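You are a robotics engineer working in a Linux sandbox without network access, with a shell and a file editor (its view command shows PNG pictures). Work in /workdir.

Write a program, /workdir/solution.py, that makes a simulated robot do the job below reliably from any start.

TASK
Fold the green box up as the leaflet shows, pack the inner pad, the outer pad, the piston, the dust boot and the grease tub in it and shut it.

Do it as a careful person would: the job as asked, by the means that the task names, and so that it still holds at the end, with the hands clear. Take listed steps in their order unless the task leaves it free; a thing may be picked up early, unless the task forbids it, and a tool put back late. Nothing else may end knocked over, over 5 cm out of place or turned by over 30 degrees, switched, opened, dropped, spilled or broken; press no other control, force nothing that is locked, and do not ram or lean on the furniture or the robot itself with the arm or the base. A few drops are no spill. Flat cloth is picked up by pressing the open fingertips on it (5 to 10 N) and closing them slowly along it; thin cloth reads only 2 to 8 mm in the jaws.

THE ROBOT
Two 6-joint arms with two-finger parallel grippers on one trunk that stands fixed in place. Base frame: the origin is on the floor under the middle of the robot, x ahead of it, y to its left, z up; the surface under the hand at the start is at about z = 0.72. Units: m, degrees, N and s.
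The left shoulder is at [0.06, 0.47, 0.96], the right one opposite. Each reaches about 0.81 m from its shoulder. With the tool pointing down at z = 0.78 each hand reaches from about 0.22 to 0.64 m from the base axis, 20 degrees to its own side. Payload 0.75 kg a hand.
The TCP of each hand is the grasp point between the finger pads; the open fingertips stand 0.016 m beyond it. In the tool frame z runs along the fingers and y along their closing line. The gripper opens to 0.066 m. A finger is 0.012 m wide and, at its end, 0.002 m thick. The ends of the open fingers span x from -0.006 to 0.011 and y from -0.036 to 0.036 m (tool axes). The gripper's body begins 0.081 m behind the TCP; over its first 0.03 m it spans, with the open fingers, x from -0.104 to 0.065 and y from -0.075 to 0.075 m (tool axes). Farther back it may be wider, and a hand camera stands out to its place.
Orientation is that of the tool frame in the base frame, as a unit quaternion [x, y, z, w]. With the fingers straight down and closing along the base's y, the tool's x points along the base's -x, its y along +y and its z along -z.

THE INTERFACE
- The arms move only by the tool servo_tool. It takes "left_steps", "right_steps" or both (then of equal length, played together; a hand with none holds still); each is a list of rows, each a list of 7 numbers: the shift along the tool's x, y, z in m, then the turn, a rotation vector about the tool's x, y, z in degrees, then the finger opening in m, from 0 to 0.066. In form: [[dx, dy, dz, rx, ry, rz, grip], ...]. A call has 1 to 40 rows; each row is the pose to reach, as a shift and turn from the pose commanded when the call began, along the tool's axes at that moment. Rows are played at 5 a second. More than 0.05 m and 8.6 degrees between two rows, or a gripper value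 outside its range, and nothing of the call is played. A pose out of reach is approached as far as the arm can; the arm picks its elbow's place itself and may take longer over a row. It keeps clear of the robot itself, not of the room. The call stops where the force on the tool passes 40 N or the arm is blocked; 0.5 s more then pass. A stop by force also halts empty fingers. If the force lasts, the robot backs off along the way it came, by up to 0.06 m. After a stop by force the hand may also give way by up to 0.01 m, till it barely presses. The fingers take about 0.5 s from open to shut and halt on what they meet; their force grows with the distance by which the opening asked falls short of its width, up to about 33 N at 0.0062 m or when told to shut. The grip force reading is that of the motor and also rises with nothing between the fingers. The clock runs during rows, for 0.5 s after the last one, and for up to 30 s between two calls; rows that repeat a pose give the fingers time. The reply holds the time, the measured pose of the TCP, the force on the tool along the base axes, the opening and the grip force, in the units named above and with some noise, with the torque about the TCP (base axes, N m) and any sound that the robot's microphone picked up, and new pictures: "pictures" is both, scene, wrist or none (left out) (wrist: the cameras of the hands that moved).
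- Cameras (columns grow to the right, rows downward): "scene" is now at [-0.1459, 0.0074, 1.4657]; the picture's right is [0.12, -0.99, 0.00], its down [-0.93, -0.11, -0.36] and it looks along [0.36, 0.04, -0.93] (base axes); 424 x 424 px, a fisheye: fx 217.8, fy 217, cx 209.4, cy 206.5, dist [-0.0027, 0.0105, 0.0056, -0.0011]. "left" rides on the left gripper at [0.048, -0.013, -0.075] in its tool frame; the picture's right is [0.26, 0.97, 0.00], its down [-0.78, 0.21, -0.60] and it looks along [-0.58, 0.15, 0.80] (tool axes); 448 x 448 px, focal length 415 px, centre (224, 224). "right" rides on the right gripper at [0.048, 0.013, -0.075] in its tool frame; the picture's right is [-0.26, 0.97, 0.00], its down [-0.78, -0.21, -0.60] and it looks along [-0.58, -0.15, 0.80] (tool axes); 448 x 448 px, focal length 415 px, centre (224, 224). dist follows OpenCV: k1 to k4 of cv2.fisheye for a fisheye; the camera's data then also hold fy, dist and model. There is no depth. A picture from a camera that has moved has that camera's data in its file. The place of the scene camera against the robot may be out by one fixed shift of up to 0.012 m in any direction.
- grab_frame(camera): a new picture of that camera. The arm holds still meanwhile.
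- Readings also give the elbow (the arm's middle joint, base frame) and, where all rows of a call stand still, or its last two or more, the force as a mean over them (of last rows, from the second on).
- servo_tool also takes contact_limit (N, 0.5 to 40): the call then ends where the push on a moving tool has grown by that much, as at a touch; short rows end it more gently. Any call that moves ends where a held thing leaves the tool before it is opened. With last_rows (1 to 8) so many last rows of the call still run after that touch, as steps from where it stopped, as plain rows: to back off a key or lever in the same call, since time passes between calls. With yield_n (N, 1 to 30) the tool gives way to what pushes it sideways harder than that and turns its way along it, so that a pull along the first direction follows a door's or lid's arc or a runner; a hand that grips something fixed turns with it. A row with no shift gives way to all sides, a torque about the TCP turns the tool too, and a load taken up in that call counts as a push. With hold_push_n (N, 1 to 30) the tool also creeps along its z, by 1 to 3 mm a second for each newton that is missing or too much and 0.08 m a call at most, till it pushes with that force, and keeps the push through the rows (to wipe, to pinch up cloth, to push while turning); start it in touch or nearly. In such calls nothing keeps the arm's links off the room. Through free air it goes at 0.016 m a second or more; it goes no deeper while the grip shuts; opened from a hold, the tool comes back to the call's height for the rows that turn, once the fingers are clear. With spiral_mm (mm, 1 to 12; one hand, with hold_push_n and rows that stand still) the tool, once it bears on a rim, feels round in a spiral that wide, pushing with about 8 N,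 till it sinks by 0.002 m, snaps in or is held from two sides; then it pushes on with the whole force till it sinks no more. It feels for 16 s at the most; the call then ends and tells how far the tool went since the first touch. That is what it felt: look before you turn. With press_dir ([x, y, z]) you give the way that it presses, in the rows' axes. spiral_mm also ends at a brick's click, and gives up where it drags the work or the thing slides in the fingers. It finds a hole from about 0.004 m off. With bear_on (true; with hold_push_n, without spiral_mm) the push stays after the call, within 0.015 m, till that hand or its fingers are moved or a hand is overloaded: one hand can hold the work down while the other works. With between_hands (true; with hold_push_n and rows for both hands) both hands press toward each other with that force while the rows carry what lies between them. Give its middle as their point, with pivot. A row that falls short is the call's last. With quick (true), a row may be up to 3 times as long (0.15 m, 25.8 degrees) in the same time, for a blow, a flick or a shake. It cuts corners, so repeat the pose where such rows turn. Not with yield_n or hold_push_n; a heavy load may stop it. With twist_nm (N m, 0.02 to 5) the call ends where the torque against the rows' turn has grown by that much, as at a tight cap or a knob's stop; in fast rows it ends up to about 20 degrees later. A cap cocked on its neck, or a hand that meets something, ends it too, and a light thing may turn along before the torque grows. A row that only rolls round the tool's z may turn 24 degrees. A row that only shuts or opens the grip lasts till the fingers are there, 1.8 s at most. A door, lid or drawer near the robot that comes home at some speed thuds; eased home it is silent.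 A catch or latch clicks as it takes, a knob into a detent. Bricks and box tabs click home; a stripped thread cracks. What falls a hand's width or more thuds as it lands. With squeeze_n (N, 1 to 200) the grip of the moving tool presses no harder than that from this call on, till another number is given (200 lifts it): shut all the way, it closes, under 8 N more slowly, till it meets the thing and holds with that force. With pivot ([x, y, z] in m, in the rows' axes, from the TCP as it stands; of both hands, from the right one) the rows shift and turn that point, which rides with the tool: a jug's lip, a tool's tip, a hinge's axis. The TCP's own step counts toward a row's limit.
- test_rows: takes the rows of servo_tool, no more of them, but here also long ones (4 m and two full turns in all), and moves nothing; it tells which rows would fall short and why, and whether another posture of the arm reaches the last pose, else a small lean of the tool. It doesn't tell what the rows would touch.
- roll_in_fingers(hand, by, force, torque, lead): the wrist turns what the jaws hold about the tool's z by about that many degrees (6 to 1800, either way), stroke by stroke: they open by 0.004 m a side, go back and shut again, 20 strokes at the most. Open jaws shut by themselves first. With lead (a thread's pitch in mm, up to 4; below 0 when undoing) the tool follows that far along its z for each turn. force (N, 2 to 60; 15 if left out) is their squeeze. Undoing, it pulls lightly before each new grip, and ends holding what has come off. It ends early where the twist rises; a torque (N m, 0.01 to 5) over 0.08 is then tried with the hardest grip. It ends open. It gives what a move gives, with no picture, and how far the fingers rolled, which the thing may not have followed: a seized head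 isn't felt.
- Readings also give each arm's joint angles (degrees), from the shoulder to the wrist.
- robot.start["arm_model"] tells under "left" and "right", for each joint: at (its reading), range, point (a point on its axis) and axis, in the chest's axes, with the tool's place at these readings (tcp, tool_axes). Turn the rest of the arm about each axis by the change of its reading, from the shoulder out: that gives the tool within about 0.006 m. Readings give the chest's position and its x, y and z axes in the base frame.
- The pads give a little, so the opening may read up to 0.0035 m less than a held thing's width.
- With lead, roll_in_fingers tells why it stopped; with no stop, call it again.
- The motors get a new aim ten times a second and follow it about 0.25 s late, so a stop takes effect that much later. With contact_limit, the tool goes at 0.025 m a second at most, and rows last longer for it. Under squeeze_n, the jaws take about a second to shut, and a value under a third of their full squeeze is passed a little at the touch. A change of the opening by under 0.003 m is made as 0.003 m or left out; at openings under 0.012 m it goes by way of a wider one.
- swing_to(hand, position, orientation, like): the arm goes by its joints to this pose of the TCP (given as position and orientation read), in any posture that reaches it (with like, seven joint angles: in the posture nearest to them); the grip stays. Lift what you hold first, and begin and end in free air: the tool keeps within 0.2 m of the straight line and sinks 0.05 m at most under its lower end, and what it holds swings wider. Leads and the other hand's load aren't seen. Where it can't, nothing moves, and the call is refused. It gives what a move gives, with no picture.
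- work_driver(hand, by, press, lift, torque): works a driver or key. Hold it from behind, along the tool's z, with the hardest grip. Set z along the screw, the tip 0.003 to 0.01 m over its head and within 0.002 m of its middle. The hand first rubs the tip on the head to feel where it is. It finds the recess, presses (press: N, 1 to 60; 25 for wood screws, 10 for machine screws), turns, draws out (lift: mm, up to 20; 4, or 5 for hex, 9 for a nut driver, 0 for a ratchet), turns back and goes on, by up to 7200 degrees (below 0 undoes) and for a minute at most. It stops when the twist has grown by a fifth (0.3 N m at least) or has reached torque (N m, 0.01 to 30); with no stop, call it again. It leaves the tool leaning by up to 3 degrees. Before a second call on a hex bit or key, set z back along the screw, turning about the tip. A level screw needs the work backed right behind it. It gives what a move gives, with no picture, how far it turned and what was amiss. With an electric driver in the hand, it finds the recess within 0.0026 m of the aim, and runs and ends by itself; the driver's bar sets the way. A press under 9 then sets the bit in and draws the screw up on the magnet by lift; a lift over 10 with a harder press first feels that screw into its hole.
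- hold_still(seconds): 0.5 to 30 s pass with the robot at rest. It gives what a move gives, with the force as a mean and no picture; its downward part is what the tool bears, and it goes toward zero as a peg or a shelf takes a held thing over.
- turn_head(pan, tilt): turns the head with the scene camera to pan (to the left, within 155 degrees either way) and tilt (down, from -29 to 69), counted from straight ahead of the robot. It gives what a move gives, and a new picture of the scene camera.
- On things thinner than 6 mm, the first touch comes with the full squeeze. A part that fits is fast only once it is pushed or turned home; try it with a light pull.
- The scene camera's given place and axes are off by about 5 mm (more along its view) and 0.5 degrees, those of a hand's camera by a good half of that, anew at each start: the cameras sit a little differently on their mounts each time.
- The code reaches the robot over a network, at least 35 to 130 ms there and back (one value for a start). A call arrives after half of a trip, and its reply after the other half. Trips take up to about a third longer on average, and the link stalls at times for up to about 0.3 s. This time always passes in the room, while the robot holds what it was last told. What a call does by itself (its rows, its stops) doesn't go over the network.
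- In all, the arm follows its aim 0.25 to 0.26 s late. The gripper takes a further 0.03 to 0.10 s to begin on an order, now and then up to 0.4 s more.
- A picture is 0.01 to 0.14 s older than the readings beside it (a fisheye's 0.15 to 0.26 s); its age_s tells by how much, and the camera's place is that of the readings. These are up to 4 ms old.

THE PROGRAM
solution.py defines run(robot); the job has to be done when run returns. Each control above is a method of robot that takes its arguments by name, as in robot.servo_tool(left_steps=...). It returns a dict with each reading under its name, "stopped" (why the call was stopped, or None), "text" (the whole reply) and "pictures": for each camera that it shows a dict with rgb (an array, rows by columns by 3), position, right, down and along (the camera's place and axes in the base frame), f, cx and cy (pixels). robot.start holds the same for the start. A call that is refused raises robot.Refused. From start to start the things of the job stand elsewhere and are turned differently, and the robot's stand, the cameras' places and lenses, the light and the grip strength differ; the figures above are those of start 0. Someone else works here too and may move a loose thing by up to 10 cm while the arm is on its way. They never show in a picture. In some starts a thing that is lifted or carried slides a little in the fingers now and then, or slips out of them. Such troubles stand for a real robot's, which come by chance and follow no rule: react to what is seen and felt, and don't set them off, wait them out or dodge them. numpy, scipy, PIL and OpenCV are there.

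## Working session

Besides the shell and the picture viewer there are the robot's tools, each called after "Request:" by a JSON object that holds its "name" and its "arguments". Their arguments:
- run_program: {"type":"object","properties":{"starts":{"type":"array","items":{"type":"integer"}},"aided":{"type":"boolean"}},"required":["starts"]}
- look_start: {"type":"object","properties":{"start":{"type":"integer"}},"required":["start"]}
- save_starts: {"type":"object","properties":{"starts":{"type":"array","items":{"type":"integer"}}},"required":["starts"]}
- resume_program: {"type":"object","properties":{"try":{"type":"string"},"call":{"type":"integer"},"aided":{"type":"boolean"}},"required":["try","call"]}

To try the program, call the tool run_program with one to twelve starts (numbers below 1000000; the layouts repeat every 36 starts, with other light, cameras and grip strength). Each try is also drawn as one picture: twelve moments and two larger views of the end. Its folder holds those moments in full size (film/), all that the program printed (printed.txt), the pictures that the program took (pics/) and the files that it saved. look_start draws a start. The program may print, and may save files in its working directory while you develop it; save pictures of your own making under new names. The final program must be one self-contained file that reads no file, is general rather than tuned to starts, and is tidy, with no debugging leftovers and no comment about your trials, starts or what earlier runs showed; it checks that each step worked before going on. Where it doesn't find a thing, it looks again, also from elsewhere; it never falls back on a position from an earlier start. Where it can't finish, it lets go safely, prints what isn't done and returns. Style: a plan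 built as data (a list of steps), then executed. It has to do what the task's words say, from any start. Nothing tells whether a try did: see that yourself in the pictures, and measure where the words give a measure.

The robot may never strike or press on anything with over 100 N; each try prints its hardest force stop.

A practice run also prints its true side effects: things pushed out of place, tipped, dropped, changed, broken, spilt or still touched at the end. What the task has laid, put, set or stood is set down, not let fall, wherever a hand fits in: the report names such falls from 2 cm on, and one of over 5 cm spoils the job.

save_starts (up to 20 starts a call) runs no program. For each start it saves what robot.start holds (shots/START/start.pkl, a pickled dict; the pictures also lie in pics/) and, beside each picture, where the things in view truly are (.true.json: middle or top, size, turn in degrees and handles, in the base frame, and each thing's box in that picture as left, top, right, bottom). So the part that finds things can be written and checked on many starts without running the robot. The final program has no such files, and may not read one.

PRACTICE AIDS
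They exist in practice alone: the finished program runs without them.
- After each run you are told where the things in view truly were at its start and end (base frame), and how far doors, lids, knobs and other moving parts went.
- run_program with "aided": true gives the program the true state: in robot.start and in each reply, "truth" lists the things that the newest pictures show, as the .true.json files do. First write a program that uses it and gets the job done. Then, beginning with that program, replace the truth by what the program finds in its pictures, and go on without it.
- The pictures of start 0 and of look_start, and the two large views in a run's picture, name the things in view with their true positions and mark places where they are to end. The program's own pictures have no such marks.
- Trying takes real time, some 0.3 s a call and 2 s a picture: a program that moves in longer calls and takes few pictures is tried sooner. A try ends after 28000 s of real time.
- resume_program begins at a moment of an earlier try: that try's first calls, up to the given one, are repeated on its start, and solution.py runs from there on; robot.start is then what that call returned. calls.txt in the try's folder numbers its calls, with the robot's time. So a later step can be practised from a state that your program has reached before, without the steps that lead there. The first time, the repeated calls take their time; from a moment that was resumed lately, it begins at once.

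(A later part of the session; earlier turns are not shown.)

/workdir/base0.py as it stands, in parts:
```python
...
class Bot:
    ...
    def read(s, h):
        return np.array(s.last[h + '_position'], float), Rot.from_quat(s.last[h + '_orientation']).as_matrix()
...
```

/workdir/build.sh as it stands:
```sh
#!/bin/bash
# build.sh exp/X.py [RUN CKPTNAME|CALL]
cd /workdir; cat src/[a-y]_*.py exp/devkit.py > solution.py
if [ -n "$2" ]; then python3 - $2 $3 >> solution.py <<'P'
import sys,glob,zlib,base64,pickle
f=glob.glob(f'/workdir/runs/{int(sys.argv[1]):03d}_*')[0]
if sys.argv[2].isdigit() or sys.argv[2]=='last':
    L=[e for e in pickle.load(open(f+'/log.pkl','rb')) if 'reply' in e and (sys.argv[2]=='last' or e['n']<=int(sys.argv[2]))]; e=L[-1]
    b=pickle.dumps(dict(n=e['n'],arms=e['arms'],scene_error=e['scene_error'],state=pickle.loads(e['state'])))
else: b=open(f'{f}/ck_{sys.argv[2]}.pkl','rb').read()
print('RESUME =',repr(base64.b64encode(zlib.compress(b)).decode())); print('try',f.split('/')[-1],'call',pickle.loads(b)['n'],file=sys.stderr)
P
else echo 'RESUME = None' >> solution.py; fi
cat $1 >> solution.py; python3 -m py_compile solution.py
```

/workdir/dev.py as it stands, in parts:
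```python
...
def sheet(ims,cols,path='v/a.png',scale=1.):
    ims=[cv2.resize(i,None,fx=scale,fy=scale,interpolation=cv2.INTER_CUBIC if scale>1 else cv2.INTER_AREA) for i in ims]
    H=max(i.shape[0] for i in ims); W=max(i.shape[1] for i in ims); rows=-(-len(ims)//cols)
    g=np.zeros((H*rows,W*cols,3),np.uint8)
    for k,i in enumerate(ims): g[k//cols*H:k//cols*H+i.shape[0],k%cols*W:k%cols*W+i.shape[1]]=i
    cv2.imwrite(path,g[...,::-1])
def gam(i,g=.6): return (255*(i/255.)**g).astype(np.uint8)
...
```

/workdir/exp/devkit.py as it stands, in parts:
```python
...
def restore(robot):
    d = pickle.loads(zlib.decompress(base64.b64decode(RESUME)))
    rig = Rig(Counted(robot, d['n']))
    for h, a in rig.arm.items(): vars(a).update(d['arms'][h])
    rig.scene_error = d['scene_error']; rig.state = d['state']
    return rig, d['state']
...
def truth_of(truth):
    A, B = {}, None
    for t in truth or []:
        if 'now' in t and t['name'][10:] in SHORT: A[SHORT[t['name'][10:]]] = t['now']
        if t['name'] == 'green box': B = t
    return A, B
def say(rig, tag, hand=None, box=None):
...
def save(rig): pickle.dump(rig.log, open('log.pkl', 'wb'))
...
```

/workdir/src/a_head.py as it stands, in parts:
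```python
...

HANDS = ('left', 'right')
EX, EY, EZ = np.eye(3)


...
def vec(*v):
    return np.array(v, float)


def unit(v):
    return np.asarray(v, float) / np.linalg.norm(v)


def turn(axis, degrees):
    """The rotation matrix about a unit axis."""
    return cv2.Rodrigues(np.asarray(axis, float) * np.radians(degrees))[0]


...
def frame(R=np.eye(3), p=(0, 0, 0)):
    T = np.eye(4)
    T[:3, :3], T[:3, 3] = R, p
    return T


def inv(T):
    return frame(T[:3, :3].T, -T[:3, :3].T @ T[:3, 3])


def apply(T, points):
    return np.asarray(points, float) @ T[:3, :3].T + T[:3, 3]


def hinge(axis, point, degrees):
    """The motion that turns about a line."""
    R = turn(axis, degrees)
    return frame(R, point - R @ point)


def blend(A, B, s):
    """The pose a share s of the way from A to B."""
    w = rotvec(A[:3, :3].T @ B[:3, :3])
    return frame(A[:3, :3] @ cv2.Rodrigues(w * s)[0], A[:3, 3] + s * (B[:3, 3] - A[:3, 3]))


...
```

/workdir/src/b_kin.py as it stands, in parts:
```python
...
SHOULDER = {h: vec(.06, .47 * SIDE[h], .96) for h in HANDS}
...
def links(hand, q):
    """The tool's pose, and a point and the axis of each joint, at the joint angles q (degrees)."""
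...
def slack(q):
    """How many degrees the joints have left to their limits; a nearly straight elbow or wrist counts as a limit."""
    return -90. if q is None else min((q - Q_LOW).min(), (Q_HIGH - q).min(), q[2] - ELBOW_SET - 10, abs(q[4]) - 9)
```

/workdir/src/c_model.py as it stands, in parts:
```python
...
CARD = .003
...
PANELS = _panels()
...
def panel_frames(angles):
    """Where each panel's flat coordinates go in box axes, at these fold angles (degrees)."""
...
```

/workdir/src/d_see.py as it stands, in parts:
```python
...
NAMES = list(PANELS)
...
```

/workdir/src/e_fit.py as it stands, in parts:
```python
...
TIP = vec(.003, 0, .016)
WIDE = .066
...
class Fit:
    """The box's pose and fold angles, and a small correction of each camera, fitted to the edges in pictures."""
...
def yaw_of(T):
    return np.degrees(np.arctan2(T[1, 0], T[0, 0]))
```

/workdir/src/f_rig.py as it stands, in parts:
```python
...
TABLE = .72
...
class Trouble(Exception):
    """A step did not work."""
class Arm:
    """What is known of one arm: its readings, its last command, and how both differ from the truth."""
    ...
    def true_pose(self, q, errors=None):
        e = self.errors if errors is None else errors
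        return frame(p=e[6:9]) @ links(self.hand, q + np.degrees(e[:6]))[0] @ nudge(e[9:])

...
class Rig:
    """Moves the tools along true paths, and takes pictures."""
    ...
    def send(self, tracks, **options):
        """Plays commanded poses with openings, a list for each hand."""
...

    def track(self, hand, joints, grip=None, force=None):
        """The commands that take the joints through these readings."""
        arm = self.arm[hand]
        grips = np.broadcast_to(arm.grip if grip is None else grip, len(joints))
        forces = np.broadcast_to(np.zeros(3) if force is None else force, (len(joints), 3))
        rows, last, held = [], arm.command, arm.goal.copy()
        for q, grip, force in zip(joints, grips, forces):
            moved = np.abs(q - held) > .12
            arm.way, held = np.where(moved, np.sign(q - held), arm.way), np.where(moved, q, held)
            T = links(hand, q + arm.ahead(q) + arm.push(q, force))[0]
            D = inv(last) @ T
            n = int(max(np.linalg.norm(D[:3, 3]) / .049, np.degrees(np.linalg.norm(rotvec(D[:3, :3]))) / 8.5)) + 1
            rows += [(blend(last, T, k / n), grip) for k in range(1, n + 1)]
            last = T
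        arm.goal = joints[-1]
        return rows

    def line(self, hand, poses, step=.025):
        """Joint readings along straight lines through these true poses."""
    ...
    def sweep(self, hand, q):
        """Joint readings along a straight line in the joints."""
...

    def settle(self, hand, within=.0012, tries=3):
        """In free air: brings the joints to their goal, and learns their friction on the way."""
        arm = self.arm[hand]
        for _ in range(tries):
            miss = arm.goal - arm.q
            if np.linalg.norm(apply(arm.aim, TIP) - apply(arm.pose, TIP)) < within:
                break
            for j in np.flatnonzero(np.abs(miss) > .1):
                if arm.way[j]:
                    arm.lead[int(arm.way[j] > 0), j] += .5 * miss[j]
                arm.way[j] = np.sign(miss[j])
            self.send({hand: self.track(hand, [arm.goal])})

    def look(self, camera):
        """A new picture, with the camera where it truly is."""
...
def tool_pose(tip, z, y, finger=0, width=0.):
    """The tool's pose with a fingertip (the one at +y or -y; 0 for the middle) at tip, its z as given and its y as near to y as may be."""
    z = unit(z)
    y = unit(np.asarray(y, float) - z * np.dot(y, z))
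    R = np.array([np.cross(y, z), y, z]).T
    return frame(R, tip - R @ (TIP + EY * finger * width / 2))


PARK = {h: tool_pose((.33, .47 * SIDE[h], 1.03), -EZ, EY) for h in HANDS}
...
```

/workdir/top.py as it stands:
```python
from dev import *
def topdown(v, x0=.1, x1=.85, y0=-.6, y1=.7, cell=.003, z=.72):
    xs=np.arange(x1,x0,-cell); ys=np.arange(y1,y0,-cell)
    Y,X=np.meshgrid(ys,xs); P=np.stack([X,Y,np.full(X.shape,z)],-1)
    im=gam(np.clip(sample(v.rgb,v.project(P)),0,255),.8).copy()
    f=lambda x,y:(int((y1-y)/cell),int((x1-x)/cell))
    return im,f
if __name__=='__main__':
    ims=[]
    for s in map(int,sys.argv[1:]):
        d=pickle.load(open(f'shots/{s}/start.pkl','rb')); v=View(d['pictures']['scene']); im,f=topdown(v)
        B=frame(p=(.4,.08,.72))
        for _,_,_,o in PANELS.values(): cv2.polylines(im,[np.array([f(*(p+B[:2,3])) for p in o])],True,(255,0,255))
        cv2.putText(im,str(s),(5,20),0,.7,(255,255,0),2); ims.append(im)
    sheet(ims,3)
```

```bash
cd /workdir && python3 -c "
from dev import *
ims=[cv2.imread(f'runs/003_start0/pics/{n:03d}_left.png')[...,::-1] for n in (3,6,8,10,13,15,17,20,22)]
sheet([gam(i,.8) for i in ims],3,scale=1.)
"; python3 top.py 0 2 21 31 33 7; cp v/a.png v/b.png; python3 -c "
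from dev import *
ims=[cv2.imread(f'runs/003_start0/pics/{n:03d}_left.png')[...,::-1] for n in (3,6,8,10,13,15,17,20,22)]
sheet([gam(i,.8) for i in ims],3,scale=1.)
"
```

```text
(no output)
```

View /workdir/v/a.png

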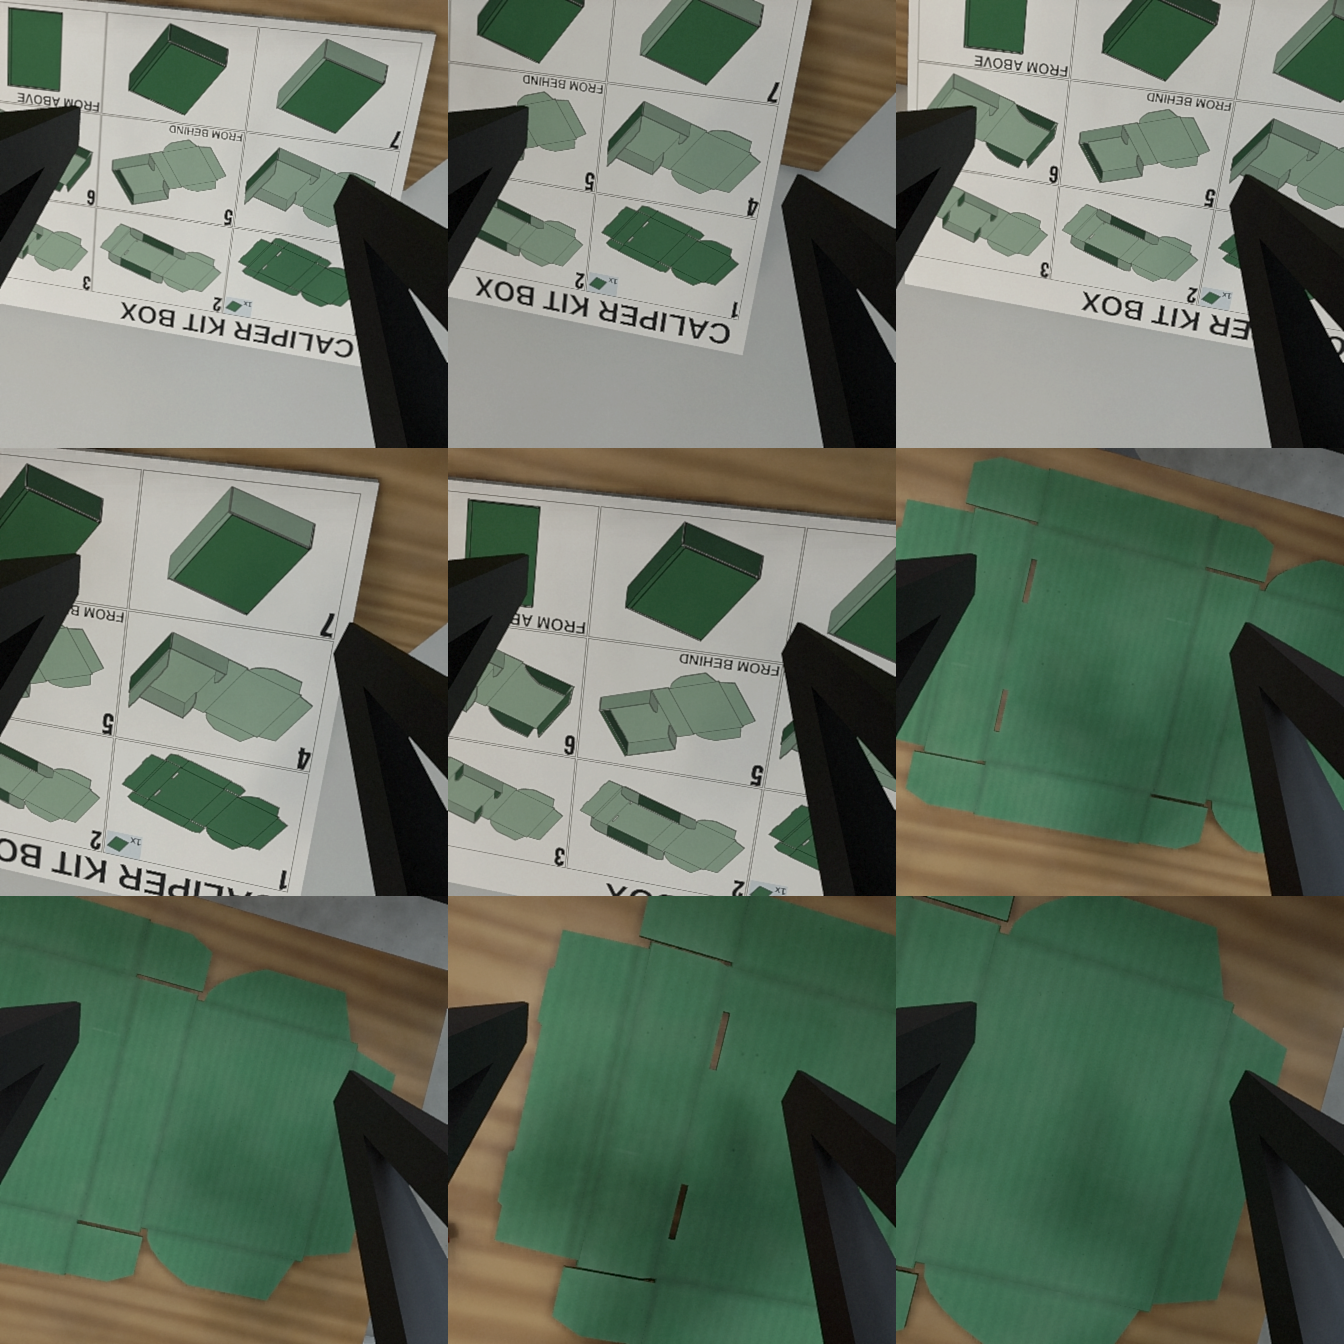

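View /workdir/v/b.png

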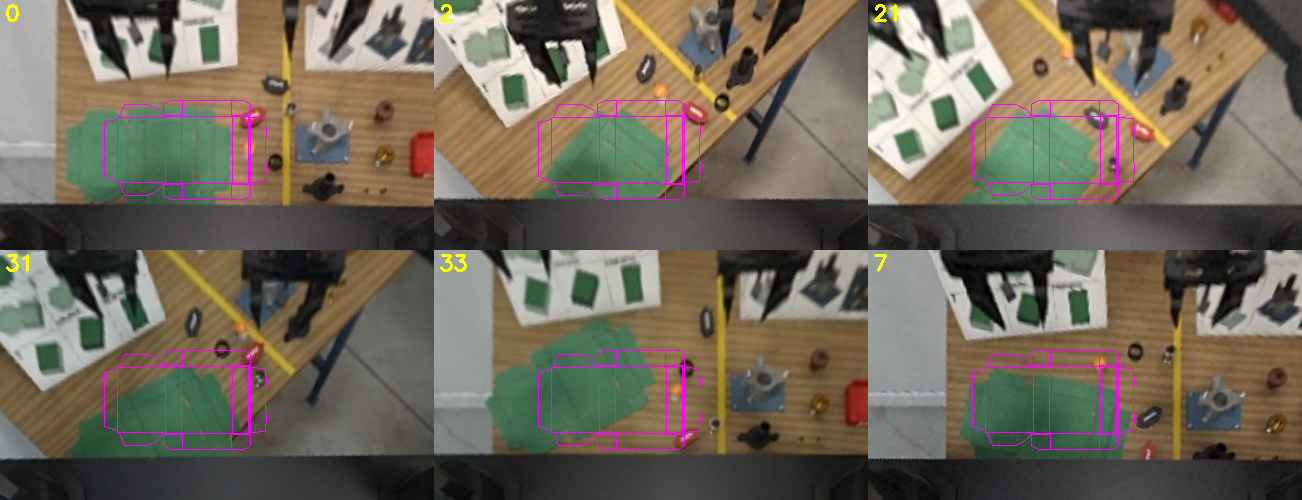

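```bash
cd /workdir && cat > src/g_room.py <<'E'
# ---------------------------------------------------------------- keeping clear

def _hand_balls():
    """Balls that cover a hand, in its tool axes: x, y, z, radius, and the finger that each rides on."""
    balls = [(x, y, -85, 15, 0) for x in (-10, 10) for y in range(-63, 64, 21)]
    balls += [(x, y, -79, 16, 0) for x in (33, 52) for y in (-18, 0, 18)]
    balls += [(x, 0, -114, 26, 0) for x in (-82, -56, -30)]
    balls += [(0, 0, z, 42, 0) for z in (-128, -163, -200)]
    for s in (-1, 1):
        for up in (2, 8, 15, 23, 33, 45, 60):
            radius = 1.5 + .18 * up
            balls += [(x, s * (1 + .26 * up), 16 - up, radius, s) for x in (-2.5 - .36 * up + radius, 3, 8.2 + .3 * up - radius)]
    balls = np.array(balls, float)
    return balls[:, :3] / 1000, balls[:, 3] / 1000, balls[:, 4]


BALL_POINT, BALL_RADIUS, BALL_FINGER = _hand_balls()
ARM_SHARES = np.linspace(.12, 1, 8)[:, None]
RADII = np.r_[BALL_RADIUS, np.full(len(ARM_SHARES), .036)]
ON_FINGER = np.r_[BALL_FINGER != 0, np.zeros(len(ARM_SHARES), bool)]


def arm_balls(arm, q, width):
    """The middles of the balls that cover a hand and its forearm."""
    _, points, _ = links(arm.hand, q)
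    hand = apply(arm.true_pose(q), BALL_POINT + np.outer(BALL_FINGER, EY) * width / 2)
    return np.vstack([hand, points[3] + (points[2] - points[3]) * ARM_SHARES])


def block(pose, low, high):
    """A solid between two corners, in the axes of a pose."""
    low, high = np.asarray(low, float), np.asarray(high, float)
    return inv(pose @ frame(p=(low + high) / 2)), (high - low) / 2


def distances(points, solids):
    """How far each point lies outside of the nearest solid."""
    if not solids:
        return np.full(len(points), 1.)
    T, half = (np.array(column) for column in zip(*solids))
    d = np.abs(points @ T[:, :3, :3].transpose(0, 2, 1) + T[:, None, :3, 3]) - half[:, None]
    return (np.linalg.norm(np.maximum(d, 0), axis=2) + np.minimum(d.max(2), 0)).min(0)


DECK = block(np.eye(4), (-.5, -.8, TABLE + .02), (.183, .8, .836))
BENCH = block(np.eye(4), (0, -1, 0), (1.2, 1, TABLE))


class Way:
    """A point of a stroke: the tool's pose, the opening asked, the push, and the length of a row on the way there."""

    def __init__(self, pose, grip, force=(0, 0, 0), step=.025, width=None):
        self.pose, self.grip, self.force, self.step = pose, grip, np.asarray(force, float), step
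        self.width = grip if width is None else width


def raised(pose, height):
    return frame(p=EZ * height) @ pose


class Room:
    """What stands on the bench, and the motions that keep clear of it."""

    def __init__(self, rig):
        self.rig = rig
        self.box, self.angles = None, {}
        self.things = {}
        self.load = {h: np.zeros((0, 4)) for h in HANDS}

    def panels(self, but=()):
        frames = panel_frames(self.angles)
        return [block(self.box @ frames[name], (*outline.min(0), 0), (*outline.max(0), CARD))
                for name, (_, _, _, outline) in PANELS.items() if name not in but and self.box is not None]

    def gauge(self, hand, touch=None):
        """A function that tells how clear a posture is. The fingers may meet the bench and what touch names."""
        arm, other = (self.rig.arm[h] for h in (hand, OTHER[hand]))
        others = arm_balls(other, other.q, other.width)
        fixed = [DECK] + [solid for name, solid in self.things.items() if name not in (touch or ())]
        for_body = [BENCH] + self.panels()
        for_fingers = for_body if touch is None else self.panels(touch)
        load = self.load[hand]

        def clearance(q, width):
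            balls = arm_balls(arm, q, width)
            gaps = np.minimum(distances(balls, fixed), (np.linalg.norm(balls[:, None] - others, axis=2) - RADII).min(1) - .004) - RADII
            body = distances(balls[~ON_FINGER], for_body) - RADII[~ON_FINGER]
            fingers = distances(balls[ON_FINGER], for_fingers) - RADII[ON_FINGER]
            least = min(gaps.min(), body.min(), fingers.min())
            if len(load):
                least = min(least, (distances(apply(arm.true_pose(q), load[:, :3]), fixed + for_fingers) - load[:, 3]).min())
            return least
        return clearance

    def choose(self, hand, options, touch=(), room=.012):
        """The best of some strokes, each given with a cost of its own, as (cost, stroke); the stroke is None if none will do."""
        arm, clearance = self.rig.arm[hand], self.gauge(hand, touch)
        best = (np.inf, None)
        for cost, stroke in sorted(options, key=lambda option: option[0]):
            if cost >= best[0]:
                break
            joints, free = [None], np.inf
            for way in stroke:
                joints.append(arm.joints(way.pose, joints[-1]))
                free = min(free, slack(joints[-1]))
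                if free < 3:
                    break
            else:
                cost += 3 * max(0, 1 - free / 14) + abs(joints[1][5] - arm.goal[5]) / 1500
                gap = min(clearance(q, way.width) for q, way in zip(joints[1:], stroke)) if cost < best[0] else 0
                cost += 5 * max(0, 1 - gap / room)
                if gap > .001 and cost < best[0]:
                    best = (cost, stroke)
                    self.note = f'cost {cost:.2f} slack {free:.0f} gap {gap * 1000:.0f} q {joints[1].round()}'  # DEV
        return best

    def travel(self, hand, goal, grip=None):
        """Takes a hand through free air to a pose."""
        arm, clearance = self.rig.arm[hand], self.gauge(hand)
        grip = arm.grip if grip is None else grip
        width = max(grip, arm.width)
        start, end, park = arm.goal, arm.joints(goal), arm.joints(PARK[hand])
        ends = [clearance(q, width) for q in (start, end)]

        def lifted(q, height):
            pose = arm.true_pose(q)
            home = unit((SHOULDER[hand] - pose[:3, 3]) * (0, 1, 0))
            return arm.joints(frame(p=EZ * height[0] + home * height[1]) @ pose, q)

        def worst(route):
            legs = [a + (b - a) * s for a, b in zip(route, route[1:]) for s in np.linspace(0, 1, 3 + int(np.abs(b - a).max() / 5))]
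            return min(clearance(q, width) for q in legs)

        heights = ((.04, 0), (.06, .05), (.1, .02), (.1, .1), (.16, .08), (.14, .18))
        routes = [[start, end]] + [[start, lifted(start, h), lifted(end, h), end] for h in heights]
        routes += [[start, lifted(start, h), np.r_[park[:5], (start[5] + end[5]) / 2], lifted(end, h), end] for h in heights]
        best = (-np.inf, None)
        for route in routes:
            if all(q is not None for q in route) and min(map(slack, route[1:])) > 1:
                best = max(best, (worst(route), route), key=lambda pair: pair[0])
                if best[0] > min(.02, min(ends) - .001):
                    break
        if best[0] < min(.003, min(ends) - .002):
            raise Trouble(f'the {hand} hand finds no free way')
        rows = []
        for q in best[1][1:]:
            rows += self.rig.track(hand, self.rig.sweep(hand, q), grip, after=rows)
        if not self.rig.send({hand: rows}):
            raise Trouble(f'the {hand} hand was stopped on its way')

    def park(self, hand):
        self.travel(hand, PARK[hand])
E
python3 - <<'E'
import re
p='/workdir/src/f_rig.py'; s=open(p).read()
s=s.replace('''    def track(self, hand, joints, grip=None, force=None):
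        """The commands that take the joints through these readings."""''','''    def track(self, hand, joints, grip=None, force=None, after=()):
        """The commands that take the joints through these readings, after some that are still to be sent."""''')
s=s.replace("rows, last, held = [], arm.command, arm.goal.copy()","rows, last, held = [], after[-1][0] if after else arm.command, arm.goal.copy()")
s=s.replace('''    def settle(self, hand''','''    def follow(self, hand, stroke, **options):
        """Goes through the points of a stroke; the opening changes in steps that the fingers can make."""
        arm, rows = self.arm[hand], []
        before = given = arm.grip
        for way in stroke:
            joints, grips = self.line(hand, [way.pose], way.step), []
            for grip in np.linspace(before, way.grip, len(joints) + 1)[1:]:
                if abs(grip - given) >= .003 or grip == way.grip in (0, WIDE):
                    given = grip
                grips.append(given)
            rows += self.track(hand, joints, grips, way.force, rows)
            before = way.grip
        return self.send({hand: rows}, **options)

    def settle(self, hand''')
open(p,'w').write(s)
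p='/workdir/src/a_head.py'; s=open(p).read()
s=s.replace("HANDS = ('left', 'right')\n","HANDS = ('left', 'right')\nOTHER = {'left': 'right', 'right': 'left'}\n")
open(p,'w').write(s)
E
cat > src/m_crease.py <<'E'
# ---------------------------------------------------------------- creasing a panel with one hand
# A crease's axes: origin on the table under the hinge, x toward the panel that stays flat, z up.
# The inner fingertip presses that panel down while the outer one takes the other panel over.

MOST_TILT = 45.
PRESS = vec(0, 0, -22)
LEANS = (0, -8, 8, -16, 16, -24, 24, -32, 32)


def set_of(bend):
    """The angle that a crease keeps after it was bent this far."""
    return max(0., .56 * (bend - 14.5))


def crease_axes(name, along):
    """A crease's axes in the flat blank, at a distance along its hinge."""
    _, point, axis, _ = PANELS[name]
    return frame(np.array([np.cross(axis, EZ), axis, EZ]).T, point * (1, 1, 0) + axis * along)


def face_point(radius, angle):
    """A point of a folded panel's outer face, as x and z in its crease's axes."""
    c, s = np.cos(np.radians(angle)), np.sin(np.radians(angle))
    return np.stack([-radius * c - CARD / 2 * s, CARD / 2 + radius * s - CARD / 2 * c], -1)


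def touching(length, angle, inset, tilt):
    """The opening at which the outer finger touches the panel, and how far its tip then is from the panel's edge."""
    c, s = np.cos(np.radians(tilt)), np.sin(np.radians(tilt))
    points = face_point(np.linspace(0, length, 97), angle) - (inset, CARD)
    across, up = points @ (-c, s), points @ (s, c)
    if up[-1] <= 0:
        return across[-1], up[-1]
    width = (across - .1 * up)[up >= 0].max()
    return width, np.hypot(across[-1] - width, up[-1])


def pinch_path(length, angle, goal):
    """One pass on a panel that stands at angle: where the inner fingertip goes, the tilts and openings, and the bend that they give."""
    tilt = -2. if angle < 20 else 3.
    inset = min(WIDE - .0045 - touching(length, angle, 0., tilt)[0], length + .008)
    width, overlap = touching(length, angle, inset, tilt)
    path, tilts = [(tilt, width)], np.arange(-2, MOST_TILT + .1, .5)
    flatten = inset > .7 * length
    for bend in np.linspace(angle, goal if flatten else min(goal, 128), 20)[1:]:
        wanted = max(min(overlap, length - .028), overlap - .0006 * (bend - angle)) if flatten else overlap
        found = np.array([touching(length, bend, inset, t) for t in tilts])
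        k = np.abs(found[:, 1] - wanted).argmin()
        path.append((tilts[k], found[k, 0]))
        if tilts[k] == MOST_TILT and bend < 80:
            break
    return inset, path, bend


def jaw_pose(crease, point, tilt, width, lean, side, finger=1):
    """The tool's pose with its inner (1) or outer (-1) fingertip at a point of a crease's x and z."""
    z = turn(EY, tilt) @ turn(EX, lean) @ -EZ
    return crease @ tool_pose((point[0], 0, point[1]), z, side * turn(EY, tilt) @ EX, side * finger, width)


def pinch_stroke(crease, inset, path, lean, side):
    """The stroke of one pass: down astride the hinge, press, squeeze and tilt, let go, and up again."""
    low = CARD + .0047 * abs(np.sin(np.radians(lean)))
    first, last = path[0][0], path[-1][0]

    def at(height, tilt, width):
        return jaw_pose(crease, (inset, low + height), tilt, width, lean, side)

    stroke = [Way(at(.065, first, WIDE), WIDE), Way(at(.01, first, WIDE), WIDE), Way(at(0, first, WIDE), WIDE, step=.004),
              Way(at(0, first, WIDE), WIDE, PRESS)]
    stroke += [Way(at(0, tilt, width), max(width - .006, 0), PRESS, .004 if k == 0 else .02, width) for k, (tilt, width) in enumerate(path)]
    stroke += [Way(stroke[-1].pose, stroke[-1].grip, PRESS, width=stroke[-1].width)]
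    stroke += [Way(at(0, last, WIDE), WIDE, PRESS, .008), Way(at(.003, last, WIDE), WIDE), Way(at(.012, last / 2, WIDE), WIDE),
               Way(at(.065, first, WIDE), WIDE)]
    return stroke
E
cat >> exp/devkit.py <<'E'
def lab(robot, B=None):
    rig, st = restore(robot); room = Room(rig)
    if isinstance(st, dict): room.box, room.angles = st['box'], dict(st['angles'])
    else: room.box = st
    room.things['leaflet'] = block(np.eye(4), (.64, -.15, .72), (.85, .3, .985))
    return rig, room
def sync(rig, room, tag='', hand=None):
    A, B = truth_of(rig.reply.get('truth')); room.angles.update(A)
    rig.state = dict(box=room.box, angles=dict(room.angles)); rig.log[[i for i, e in enumerate(rig.log) if 'reply' in e][-1]]['state'] = pickle.dumps(rig.state)
    say(rig, tag, hand, room.box)
def relook(rig, room, h):
    v = rig.look(h); f = Fit([v], room.box, room.angles, {k: 1.5 for k, a in room.angles.items() if a > 3}, box_spread=(.006, 3.), camera_spread=(.0005, .1), reaches=(20, 12, 8, 5, 3, 3))
    D = inv(room.box) @ f.pose; print('   relook', (D[:2, 3] * 1000).round(1), round(yaw_of(D), 1), f.count, round(f.share, 2))
    room.box = frame(turn(EZ, yaw_of(f.pose)), (*f.pose[:2, 3], TABLE))
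E
cat > exp/c1.py <<'E'
def crease(rig, room, h, name, length, goal, along=0., passes=3):
    for k in range(passes):
        inset, path, bend = pinch_path(length, room.angles.get(name, 0.), goal)
        def plan():
            C = room.box @ crease_axes(name, along)
            return room.choose(h, [(abs(lean) / 20, pinch_stroke(C, inset, path, lean, side)) for lean in LEANS for side in (1, -1)], NAMES)[1]
        s = plan(); print(name, 'pass', k, 'inset %.1f bend %.0f' % (inset * 1000, bend), room.note)
        room.travel(h, s[0].pose, WIDE); rig.settle(h); relook(rig, room, h); s = plan()
        rig.follow(h, s[:2]); rig.settle(h)
        n = len(s)
        rig.follow(h, s[2:4 + (n - 9) // 2]); sync(rig, room, 'half', h)
        rig.follow(h, s[4 + (n - 9) // 2:-4]); sync(rig, room, 'bent', h); print('   grasp', rig.reply[h + '_grasp_force'], 'want w %.1f' % (path[-1][1] * 1000))
        rig.follow(h, s[-4:]); sync(rig, room, 'done', h)
        if bend >= goal: break
def run(robot):
    rig, room = lab(robot)
    try:
        crease(rig, room, 'left', 'sideL', .0477, 145, .03)
        crease(rig, room, 'left', 'sideR', .0477, 145, -.03)
        crease(rig, room, 'left', 'wingL', .0398, 172, .012)
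    finally:
        save(rig)
E
python3 - <<'E'
from dev import *
for n in ('sideL','sideR','wingL','flap','front'): print(n, crease_axes(n,.03)[:3].round(3).tolist(), np.linalg.det(crease_axes(n,0)))
for L,g in ((.0477,145),(.0398,172)):
    a=0
    for k in range(3):
        i,p,b=pinch_path(L,a,g); print(round(a),round(i*1000,1),round(b),[(t,round(w*1000)) for t,w in p]); a=set_of(b)
E
./build.sh exp/c1.py 6 cal
```

```text
sideL [[1.0, 0.0, 0.0, -0.102], [0.0, 1.0, 0.0, 0.03], [0.0, 0.0, 1.0, 0.0]] 1.0
sideR [[-1.0, -0.0, 0.0, 0.102], [0.0, -1.0, 0.0, -0.03], [0.0, -0.0, 1.0, 0.0]] 1.0
wingL [[1.0, 0.0, 0.0, -0.097], [0.0, 1.0, 0.0, 0.226], [0.0, 0.0, 1.0, 0.0]] 1.0
flap [[0.0, 1.0, 0.0, 0.03], [-1.0, 0.0, 0.0, 0.268], [0.0, 0.0, 1.0, 0.0]] 1.0
front [[0.0, -1.0, 0.0, -0.03], [1.0, -0.0, 0.0, -0.076], [0.0, -0.0, 1.0, 0.0]] 1.0
0 13.7 61 [(-2.0, 61), (np.float64(3.0), 61), (np.float64(8.5), 61), (np.float64(14.0), 61), (np.float64(19.0), 60), (np.float64(24.5), 59), (np.float64(30.0), 58), (np.float64(35.5), 57), (np.float64(41.0), 56), (np.float64(45.0), 55)]
26 18.6 128 [(3.0, 62), (np.float64(7.0), 61), (np.float64(10.5), 60), (np.float64(14.5), 59), (np.float64(18.0), 58), (np.float64(22.0), 57), (np.float64(26.0), 56), (np.float64(30.0), 55), (np.float64(33.5), 53), (np.float64(37.5), 51), (np.float64(41.5), 50), (np.float64(45.0), 48), (np.float64(45.0), 45), (np.float64(45.0), 41), (np.float64(45.0), 37), (np.float64(45.0), 33), (np.float64(45.0), 29), (np.float64(45.0), 25), (np.float64(45.0), 21), (np.float64(45.0), 16)]
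64 40.8 145 [(3.0, 62), (np.float64(7.0), 61), (np.float64(11.0), 61), (np.float64(14.5), 60), (np.float64(18.5), 59), (np.float64(22.5), 58), (np.float64(27.0), 57), (np.float64(31.0), 56), (np.float64(32.5), 53), (np.float64(34.0), 50), (np.float64(35.5), 47), (np.float64(37.0), 45), (np.float64(38.5), 42), (np.float64(39.5), 38), (np.float64(40.5), 35), (np.float64(41.0), 33), (np.float64(41.5), 31), (np.float64(41.5), 29), (np.float64(41.0), 26), (np.float64(40.0), 24)]
0 21.6 74 [(-2.0, 61), (np.float64(2.5), 61), (np.float64(6.5), 61), (np.float64(11.0), 60), (np.float64(15.5), 60), (np.float64(20.0), 59), (np.float64(24.5), 58), (np.float64(29.0), 56), (np.float64(33.5), 55), (np.float64(38.5), 53), (np.float64(43.0), 52), (np.float64(45.0), 50)]
33 28.2 172 [(3.0, 62), (np.float64(11.0), 62), (np.float64(15.0), 60), (np.float64(19.0), 58), (np.float64(23.0), 56), (np.float64(27.0), 53), (np.float64(31.0), 51), (np.float64(35.0), 48), (np.float64(39.0), 45), (np.float64(43.0), 42), (np.float64(45.0), 38), (np.float64(45.0), 33), (np.float64(45.0), 28), (np.float64(45.0), 23), (np.float64(45.0), 20), (np.float64(45.0), 17), (np.float64(45.0), 15), (np.float64(45.0), 12), (np.float64(45.0), 8), (np.float64(45.0), 5)]
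88 47.8 172 [(3.0, 49), (np.float64(6.0), 49), (np.float64(9.5), 49), (np.float64(13.0), 48), (np.float64(16.0), 47), (np.float64(19.5), 46), (np.float64(23.0), 44), (np.float64(26.5), 43), (np.float64(30.0), 41), (np.float64(34.0), 38), (np.float64(34.0), 36), (np.float64(33.5), 34), (np.float64(32.5), 32), (np.float64(31.5), 30), (np.float64(29.5), 28), (np.float64(27.0), 26), (np.float64(24.0), 24), (np.float64(20.5), 23), (np.float64(16.0), 21), (np.float64(11.0), 20)]try 006_start34 call 26
```

```bash
cd /workdir && sed -i 's/inset > .7 \* length/inset > .8 * length/' src/m_crease.py && ./build.sh exp/c1.py 6 cal
```

```text
try 006_start34 call 26
```

Request:
{"name": "resume_program", "arguments": {"try": "006_start34", "call": 26, "aided": true}}

```text
start 34: the program crashed; ended at 73 s after 27 calls; force stops 1, the hardest at 40 N; side effects: none; picture: runs/019_start34/film.png
truly, at the start (base frame, m): green box middle [0.419, 0.02, 0.721], turned -4.0 degrees; inner pad middle [0.285, -0.14, 0.728], turned -55.0 degrees; green box inside top [0.419, 0.022, 0.723], turned -4.0 degrees; outer pad middle [0.587, -0.21, 0.728], turned -152.0 degrees; piston middle [0.32, -0.273, 0.733], turned 165.0 degrees; dust boot middle [0.4, -0.21, 0.728], turned -4.0 degrees; grease tub middle [0.615, -0.116, 0.732], turned -122.0 degrees; green box back wall middle [0.426, 0.12, 0.721], turned to -0.0 degrees (shut 90.0, open 0.0); green box left side middle [0.293, 0.028, 0.721], turned to 0.0 degrees (shut 90.0, open 0.0); green box front wall middle [0.412, -0.081, 0.721], turned to -0.0 degrees (shut 90.0, open 0.0); green box right side middle [0.544, 0.011, 0.721], turned to 0.0 degrees (shut 90.0, open 0.0); green box left back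 ear middle [0.3, 0.128, 0.721], turned to 0.0 degrees (shut 90.0, open 0.0); green box right back ear middle [0.551, 0.111, 0.721], turned to 0.0 degrees (shut 90.0, open 0.0); green box wall top middle [0.41, -0.108, 0.721], turned to -0.0 degrees (shut 90.0, open 0.0); green box lid middle [0.432, 0.216, 0.721], turned to 0.0 degrees (shut 90.0, open 0.0); green box left front ear middle [0.286, -0.074, 0.721], turned to -0.0 degrees (shut 90.0, open 0.0)
truly, at the end (base frame, m): green box middle [0.418, 0.02, 0.721], turned -3.0 degrees; inner pad middle [0.285, -0.14, 0.728], turned -56.0 degrees; green box inside top [0.418, 0.021, 0.723], turned -3.0 degrees; outer pad middle [0.587, -0.21, 0.728], turned -152.0 degrees; piston middle [0.32, -0.273, 0.733], turned 165.0 degrees; dust boot middle [0.4, -0.21, 0.728], turned -4.0 degrees; grease tub middle [0.615, -0.116, 0.732], turned -122.0 degrees; green box left side middle [0.292, 0.027, 0.722], turned to 0.3 degrees (shut 90.0, open 0.0); green box left back ear middle [0.298, 0.127, 0.722], turned to 0.3 degrees (shut 90.0, open 0.0); green box left front ear middle [0.286, -0.075, 0.722], turned to 0.0 degrees (shut 90.0, open 0.0); green box left lid wing middle [0.314, 0.225, 0.722], turned to 0.0 degrees (shut 90.0, open 0.0); green box front wall middle [0.412, -0.081, 0.722], turned to 0.2 degrees (shut 90.0, open 0.0); green box wall top middle [0.41, -0.108, 0.722], turned to -0.1 degrees (shut 90.0, open 0.0); green box lid middle [0.429, 0.216, 0.722], turned to -0.0 degrees (shut 90.0, open 0.0); green box inner wall middle [0.409, -0.135, 0.722], turned to -0.0 degrees (shut 90.0, open 0.0); green box right side middle [0.543, 0.012, 0.722], turned to 0.0 degrees (shut 90.0, open 0.0)
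truly, parts that move: green box back wall turns from 90 (shut) to 0 (open) degrees: -0 at the start, -0 to 0.1 on the way, 0 at the end; green box left side turns from 90 (shut) to 0 (open) degrees: 0 at the start, 0 to 0.3 on the way, 0.3 at the end; green box front wall turns from 90 (shut) to 0 (open) degrees: -0 at the start, -0 to 0.2 on the way, 0.2 at the end; green box right side turns from 90 (shut) to 0 (open) degrees: 0 at the start, 0 to 0 on the way, 0 at the end; green box left back ear turns from 90 (shut) to 0 (open) degrees: 0 at the start, 0 to 0.3 on the way, 0.3 at the end; green box right back ear turns from 90 (shut) to 0 (open) degrees: 0 at the start, 0 to 0 on the way, 0 at the end; green box wall top turns from 90 (shut) to 0 (open) degrees: -0 at the start, -0.1 to -0 on the way, -0.1 at the end; green box lid turns from 90 (shut) to 0 (open) degrees: 0 at the start, -0.1 to 0 on the way, -0 at the end
sideL pass 0 inset 13.7 bend 61 cost 1.67 slack 12 gap 25 q [ 53.  27. 108.  32.  28. -68.]
   relook [-0.6 -1. ] -0.1 131 0.94
36 half       tip -115 32 13.2 miss 0.9 2.0 -1.4 F -9 6 20 w 54.4 |  | 417 20 721 y-4 t0
37 bent       tip -106 32 22.5 miss 1.2 1.7 -1.8 F -14 7 27 w 49.0 |  | 417 20 721 y-4 t0
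   grasp 0.0 want w 54.9
38 done       tip -120 31 70.0 miss 0.9 0.6 1.3 F 10 -9 -6 w 65.9 |  | 417 20 721 y-4 t0
sideL pass 1 inset 13.7 bend 61 cost 1.63 slack 12 gap 25 q [ 53.  27. 108.  32.  28. -68.]
   relook [-1.7 -0.2] 0.1 129 0.92
46 half       tip -116 31 13.2 miss 0.2 0.8 -1.4 F -8 4 20 w 54.7 |  | 416 20 721 y-3 t0
47 bent       tip -106 31 21.9 miss 0.9 0.7 -2.4 F -14 6 25 w 48.0 |  | 416 21 721 y-3 t0
   grasp 0.0 want w 54.9
stopped: stopped in row 2 (left hand): the force on the tool passed its limit at 40 N (the readings are from after the stop); the commanded pose is now the measured one []
48 done       tip -110 29 28.0 miss 0.0 0.0 0.0 F -1 -0 -0 w 53.1 |  | 416 21 721 y-3 t0
sideL pass 2 inset 13.7 bend 61 cost 1.68 slack 12 gap 25 q [ 53.  27. 108.  32.  28. -67.]
   relook [ 0.6 -0.1] 0.5 130 0.93
Traceback (most recent call last):
  File "solution.py", line 1032, in run
    crease(rig, room, 'left', 'sideL', .0477, 145, .03)
    ~~~~~~^^^^^^^^^^^^^^^^^^^^^^^^^^^^^^^^^^^^^^^^^^^^^
  File "solution.py", line 1023, in crease
    rig.follow(h, s[:2]); rig.settle(h)
    ~~~~~~~~~~^^^^^^^^^^
  File "solution.py", line 608, in follow
    joints, grips = self.line(hand, [way.pose], way.step), []
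                    ~~~~~~~~~^^^^^^^^^^^^^^^^^^^^^^^^^^^^
  File "solution.py", line 586, in line
    raise Trouble(f'the {hand} hand cannot reach {B[:3, 3].round(3)}')
<run_path>.Trouble: the left hand cannot reach [0.296 0.065 0.803]
```

```bash
cd /workdir && cat >> dev.py <<'E'
def arm_of(e,h):
    a=Arm(h); vars(a).update(e['arms'][h]); return a
def box_of(e):
    s=pickle.loads(e['state']); return s['box'] if isinstance(s,dict) else s
def tips(run,h,lo=0,hi=999):
    for e in load(run):
        if 'reply' in e and lo<=e['n']<=hi and e['state'] and box_of(e) is not None:
            a=arm_of(e,h); B=box_of(e); T=inv(B)@a.pose
            print(e['n'],*[(apply(T,TIP+EY*s*a.width/2)*1000).round(1) for s in (-1,1)],'z',T[:3,2].round(2),'F',(B[:3,:3].T@a.force).round(),'g',e['reply'][h+'_grasp_force'],'w',round(a.width*1000,1),'ask',round(a.grip*1000,1))
E
python3 -c "
from dev import *
tips(19,'left',30,49)"; tail -25 runs/019*/calls.txt | tr '\n' ';'
```

```text
30 [-155.    29.2   68.1] [-89.1  28.8  70.5] z [ 0.03 -0.4  -0.91] F [-3.  2. -7.] g 0.0 w 65.9 ask 66.0
32 [-154.9   28.2   11.7] [-89.   27.9  13.9] z [ 0.03 -0.41 -0.91] F [-7.  8.  6.] g 0.1 w 65.9 ask 66.0
33 [-153.8   28.5   10.7] [-88.   28.1  12.9] z [ 0.03 -0.41 -0.91] F [  9. -10.  -8.] g 0.0 w 65.9 ask 66.0
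34 [-154.4   29.7   10.7] [-88.5  29.4  12.9] z [ 0.03 -0.41 -0.91] F [  9. -10.  -8.] g 0.1 w 65.9 ask 66.0
35 [-154.3   29.4   11.5] [-88.5  29.   13.8] z [ 0.03 -0.41 -0.91] F [  9. -10. -10.] g 0.2 w 65.9 ask 66.0
36 [-141.2   32.7   21.3] [-89.2  31.3   5.1] z [-0.28 -0.39 -0.88] F [-9.  6. 20.] g 0.1 w 54.4 ask 55.5
37 [-123.9   32.    39.2] [-88.   31.5   5.8] z [-0.63 -0.38 -0.67] F [-14.   7.  27.] g 0.0 w 49.0 ask 48.9
38 [-152.8   30.6   69. ] [-87.   30.7  71.1] z [ 0.03 -0.41 -0.91] F [10. -9. -6.] g 0.1 w 65.9 ask 66.0
39 [-152.8   31.2   68.8] [-86.9  31.2  71. ] z [ 0.03 -0.41 -0.91] F [ 11. -10.  -6.] g 0.1 w 65.9 ask 66.0
40 [-152.4   30.    68. ] [-86.6  30.   70.9] z [ 0.04 -0.41 -0.91] F [-7. 10.  2.] g 0.1 w 65.9 ask 66.0
41 [-154.7   29.7   67.1] [-88.8  30.   69.1] z [ 0.03 -0.41 -0.91] F [-10.  10.   2.] g 0.0 w 65.9 ask 66.0
42 [-155.1   29.7   67.1] [-89.3  29.4  69.3] z [ 0.03 -0.41 -0.91] F [-7.  6.  3.] g 0.0 w 65.9 ask 66.0
44 [-155.2   30.6   12.1] [-89.3  30.8  14.4] z [ 0.03 -0.4  -0.91] F [-7.  8.  7.] g 0.1 w 65.9 ask 66.0
45 [-154.7   30.    11.9] [-88.9  30.3  14.2] z [ 0.03 -0.4  -0.91] F [-7.  8.  6.] g 0.0 w 65.9 ask 66.0
46 [-142.    31.5   21.4] [-89.8  30.1   5.1] z [-0.28 -0.39 -0.87] F [-8.  4. 20.] g 0.1 w 54.7 ask 55.5
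47 [-123.8   30.9   38.3] [-88.7  30.5   5.5] z [-0.63 -0.39 -0.67] F [-14.   6.  25.] g 0.0 w 48.0 ask 48.9
48 [-129.    29.6   46.5] [-91.   29.4   9.5] z [-0.64 -0.39 -0.66] F [-1. -0. -0.] g 0.0 w 53.1 ask 66.0
49 [-149.3   28.    76. ] [-83.5  27.6  79.5] z [ 0.05 -0.42 -0.91] F [ 11. -10.  -6.] g 0.1 w 65.9 ask 66.0
29 45.3 s servo_tool;30 46.1 s servo_tool;31 46.2 s grab_frame;32 47.7 s servo_tool;33 48.6 s servo_tool;34 49.4 s servo_tool;35 50.2 s servo_tool;36 52.7 s servo_tool;37 54.5 s servo_tool;38 57.2 s servo_tool;39 58.1 s servo_tool;40 59.0 s servo_tool;41 59.8 s servo_tool;42 60.7 s servo_tool;43 60.8 s grab_frame;44 62.4 s servo_tool;45 63.1 s servo_tool;46 65.6 s servo_tool;47 67.4 s servo_tool;48 68.2 s servo_tool;49 70.5 s servo_tool;50 71.3 s servo_tool;51 72.1 s servo_tool;52 73.2 s servo_tool;53 73.2 s grab_frame;
```

```bash
cd /workdir && cat > src/k_shift.py <<'E'
# ---------------------------------------------------------------- holding and shifting the box with shut fingertips

def leaning(hand, point, leans=(0, 12, 22, 32), rolls=range(0, 360, 45), away=None):
    """Ways to point the tool down at a point, leaning toward its shoulder or another way, as (cost, z, y)."""
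    away = unit((SHOULDER[hand] - point) * (1, 1, 0)) if away is None else away
    for lean in leans:
        R = turn(np.cross(EZ, away), lean)
        for roll in rolls:
            yield lean / 30, R @ -EZ, R @ turn(EZ, roll) @ away


def shift_blank(room, goal, press=9.):
    """Slides the blank to a pose, with a fingertip of each hand on it."""
    rig, start = room.rig, room.box
    spots = {'left': [(x, y) for y in (.17, .1, .04) for x in (0, .075, -.075)], 'right': [(x, y) for y in (-.15, -.1, -.04) for x in (0, .075, -.075)]}
    strokes, chosen = {}, {}
    for hand in HANDS:
        options = []
        for k, spot in enumerate(spots[hand]):
            points = [apply(T, (*spot, CARD)) for T in (start, blend(start, goal, .5), goal)]
            for cost, z, y in leaning(hand, points[1]):
                stroke = [Way(tool_pose(p, z, y), 0.) for p in (points[0] + EZ * .06, *points, points[2] + EZ * .06)]
                options.append((cost + .4 * (k // 3) + abs(spot[0]) * 3, stroke))
        stroke = room.choose(hand, options, NAMES)[1]
        if stroke is None:
            raise Trouble(f'the {hand} hand cannot reach the blank')
        print(hand, apply(inv(start) @ stroke[1].pose, TIP).round(3), stroke[1].pose[:3, 2].round(2), room.note)  # DEV
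        room.travel(hand, stroke[0].pose, 0.)
        strokes[hand] = stroke
    spots = {h: apply(inv(start) @ s[1].pose, TIP) for h, s in strokes.items()}
    count = int(max(np.linalg.norm(apply(goal, p) - apply(start, p)) for p in spots.values()) / .01) + 2
    tracks = {}
    for hand, spot in spots.items():
        arm, R = rig.arm[hand], strokes[hand][0].pose[:3, :3]
        drag = .35 * press * unit(apply(goal, spot) - apply(start, spot) + 1e-6)
        rows = [(0, height, 0, 0) for height in (.04, .02, .01, .005, 0)] + [(0, 0, 1, 0)] * 2
        rows += [(s, 0, 1, 1) for s in np.linspace(0, 1, count)] + [(1, 0, 1, 1), (1, 0, 1, 0), (1, 0, .4, 0), (1, .01, 0, 0), (1, .035, 0, 0), (1, .06, 0, 0)]
        joints = [arm.goal]
        for s, height, _, _ in rows:
            joints.append(arm.joints(frame(R, apply(blend(start, goal, s), spot) + EZ * height - R @ TIP), joints[-1]))
        tracks[hand] = rig.track(hand, joints[1:], 0., [drag * along - EZ * press * down for _, _, down, along in rows])
    rig.send(tracks)
    room.box = goal
E
cat > exp/c2.py <<'E'
def run(robot):
    rig, room = lab(robot)
    try:
        shift_blank(room, frame(p=(.40, .08, TABLE))); sync(rig, room, 'shifted')
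        relook(rig, room, 'left'); relook(rig, room, 'right'); print(room.box[:3, 3], yaw_of(room.box))
        room.park('right'); sync(rig, room, 'parked')
        shift_blank(room, frame(turn(EZ, 25), (.42, .16, TABLE))); sync(rig, room, 'shifted')
        relook(rig, room, 'left'); relook(rig, room, 'right'); print(room.box[:3, 3], yaw_of(room.box))
        shift_blank(room, frame(p=(.40, .08, TABLE))); sync(rig, room, 'shifted')
        relook(rig, room, 'left'); relook(rig, room, 'right'); print(room.box[:3, 3], yaw_of(room.box))
        room.park('right'); sync(rig, room, 'parked')
        shift_blank(room, frame(turn(EZ, 35), (.42, .17, TABLE))); sync(rig, room, 'shifted')
    finally:
        save(rig)
E
./build.sh exp/c2.py 6 cal
```

```text
try 006_start34 call 26
```

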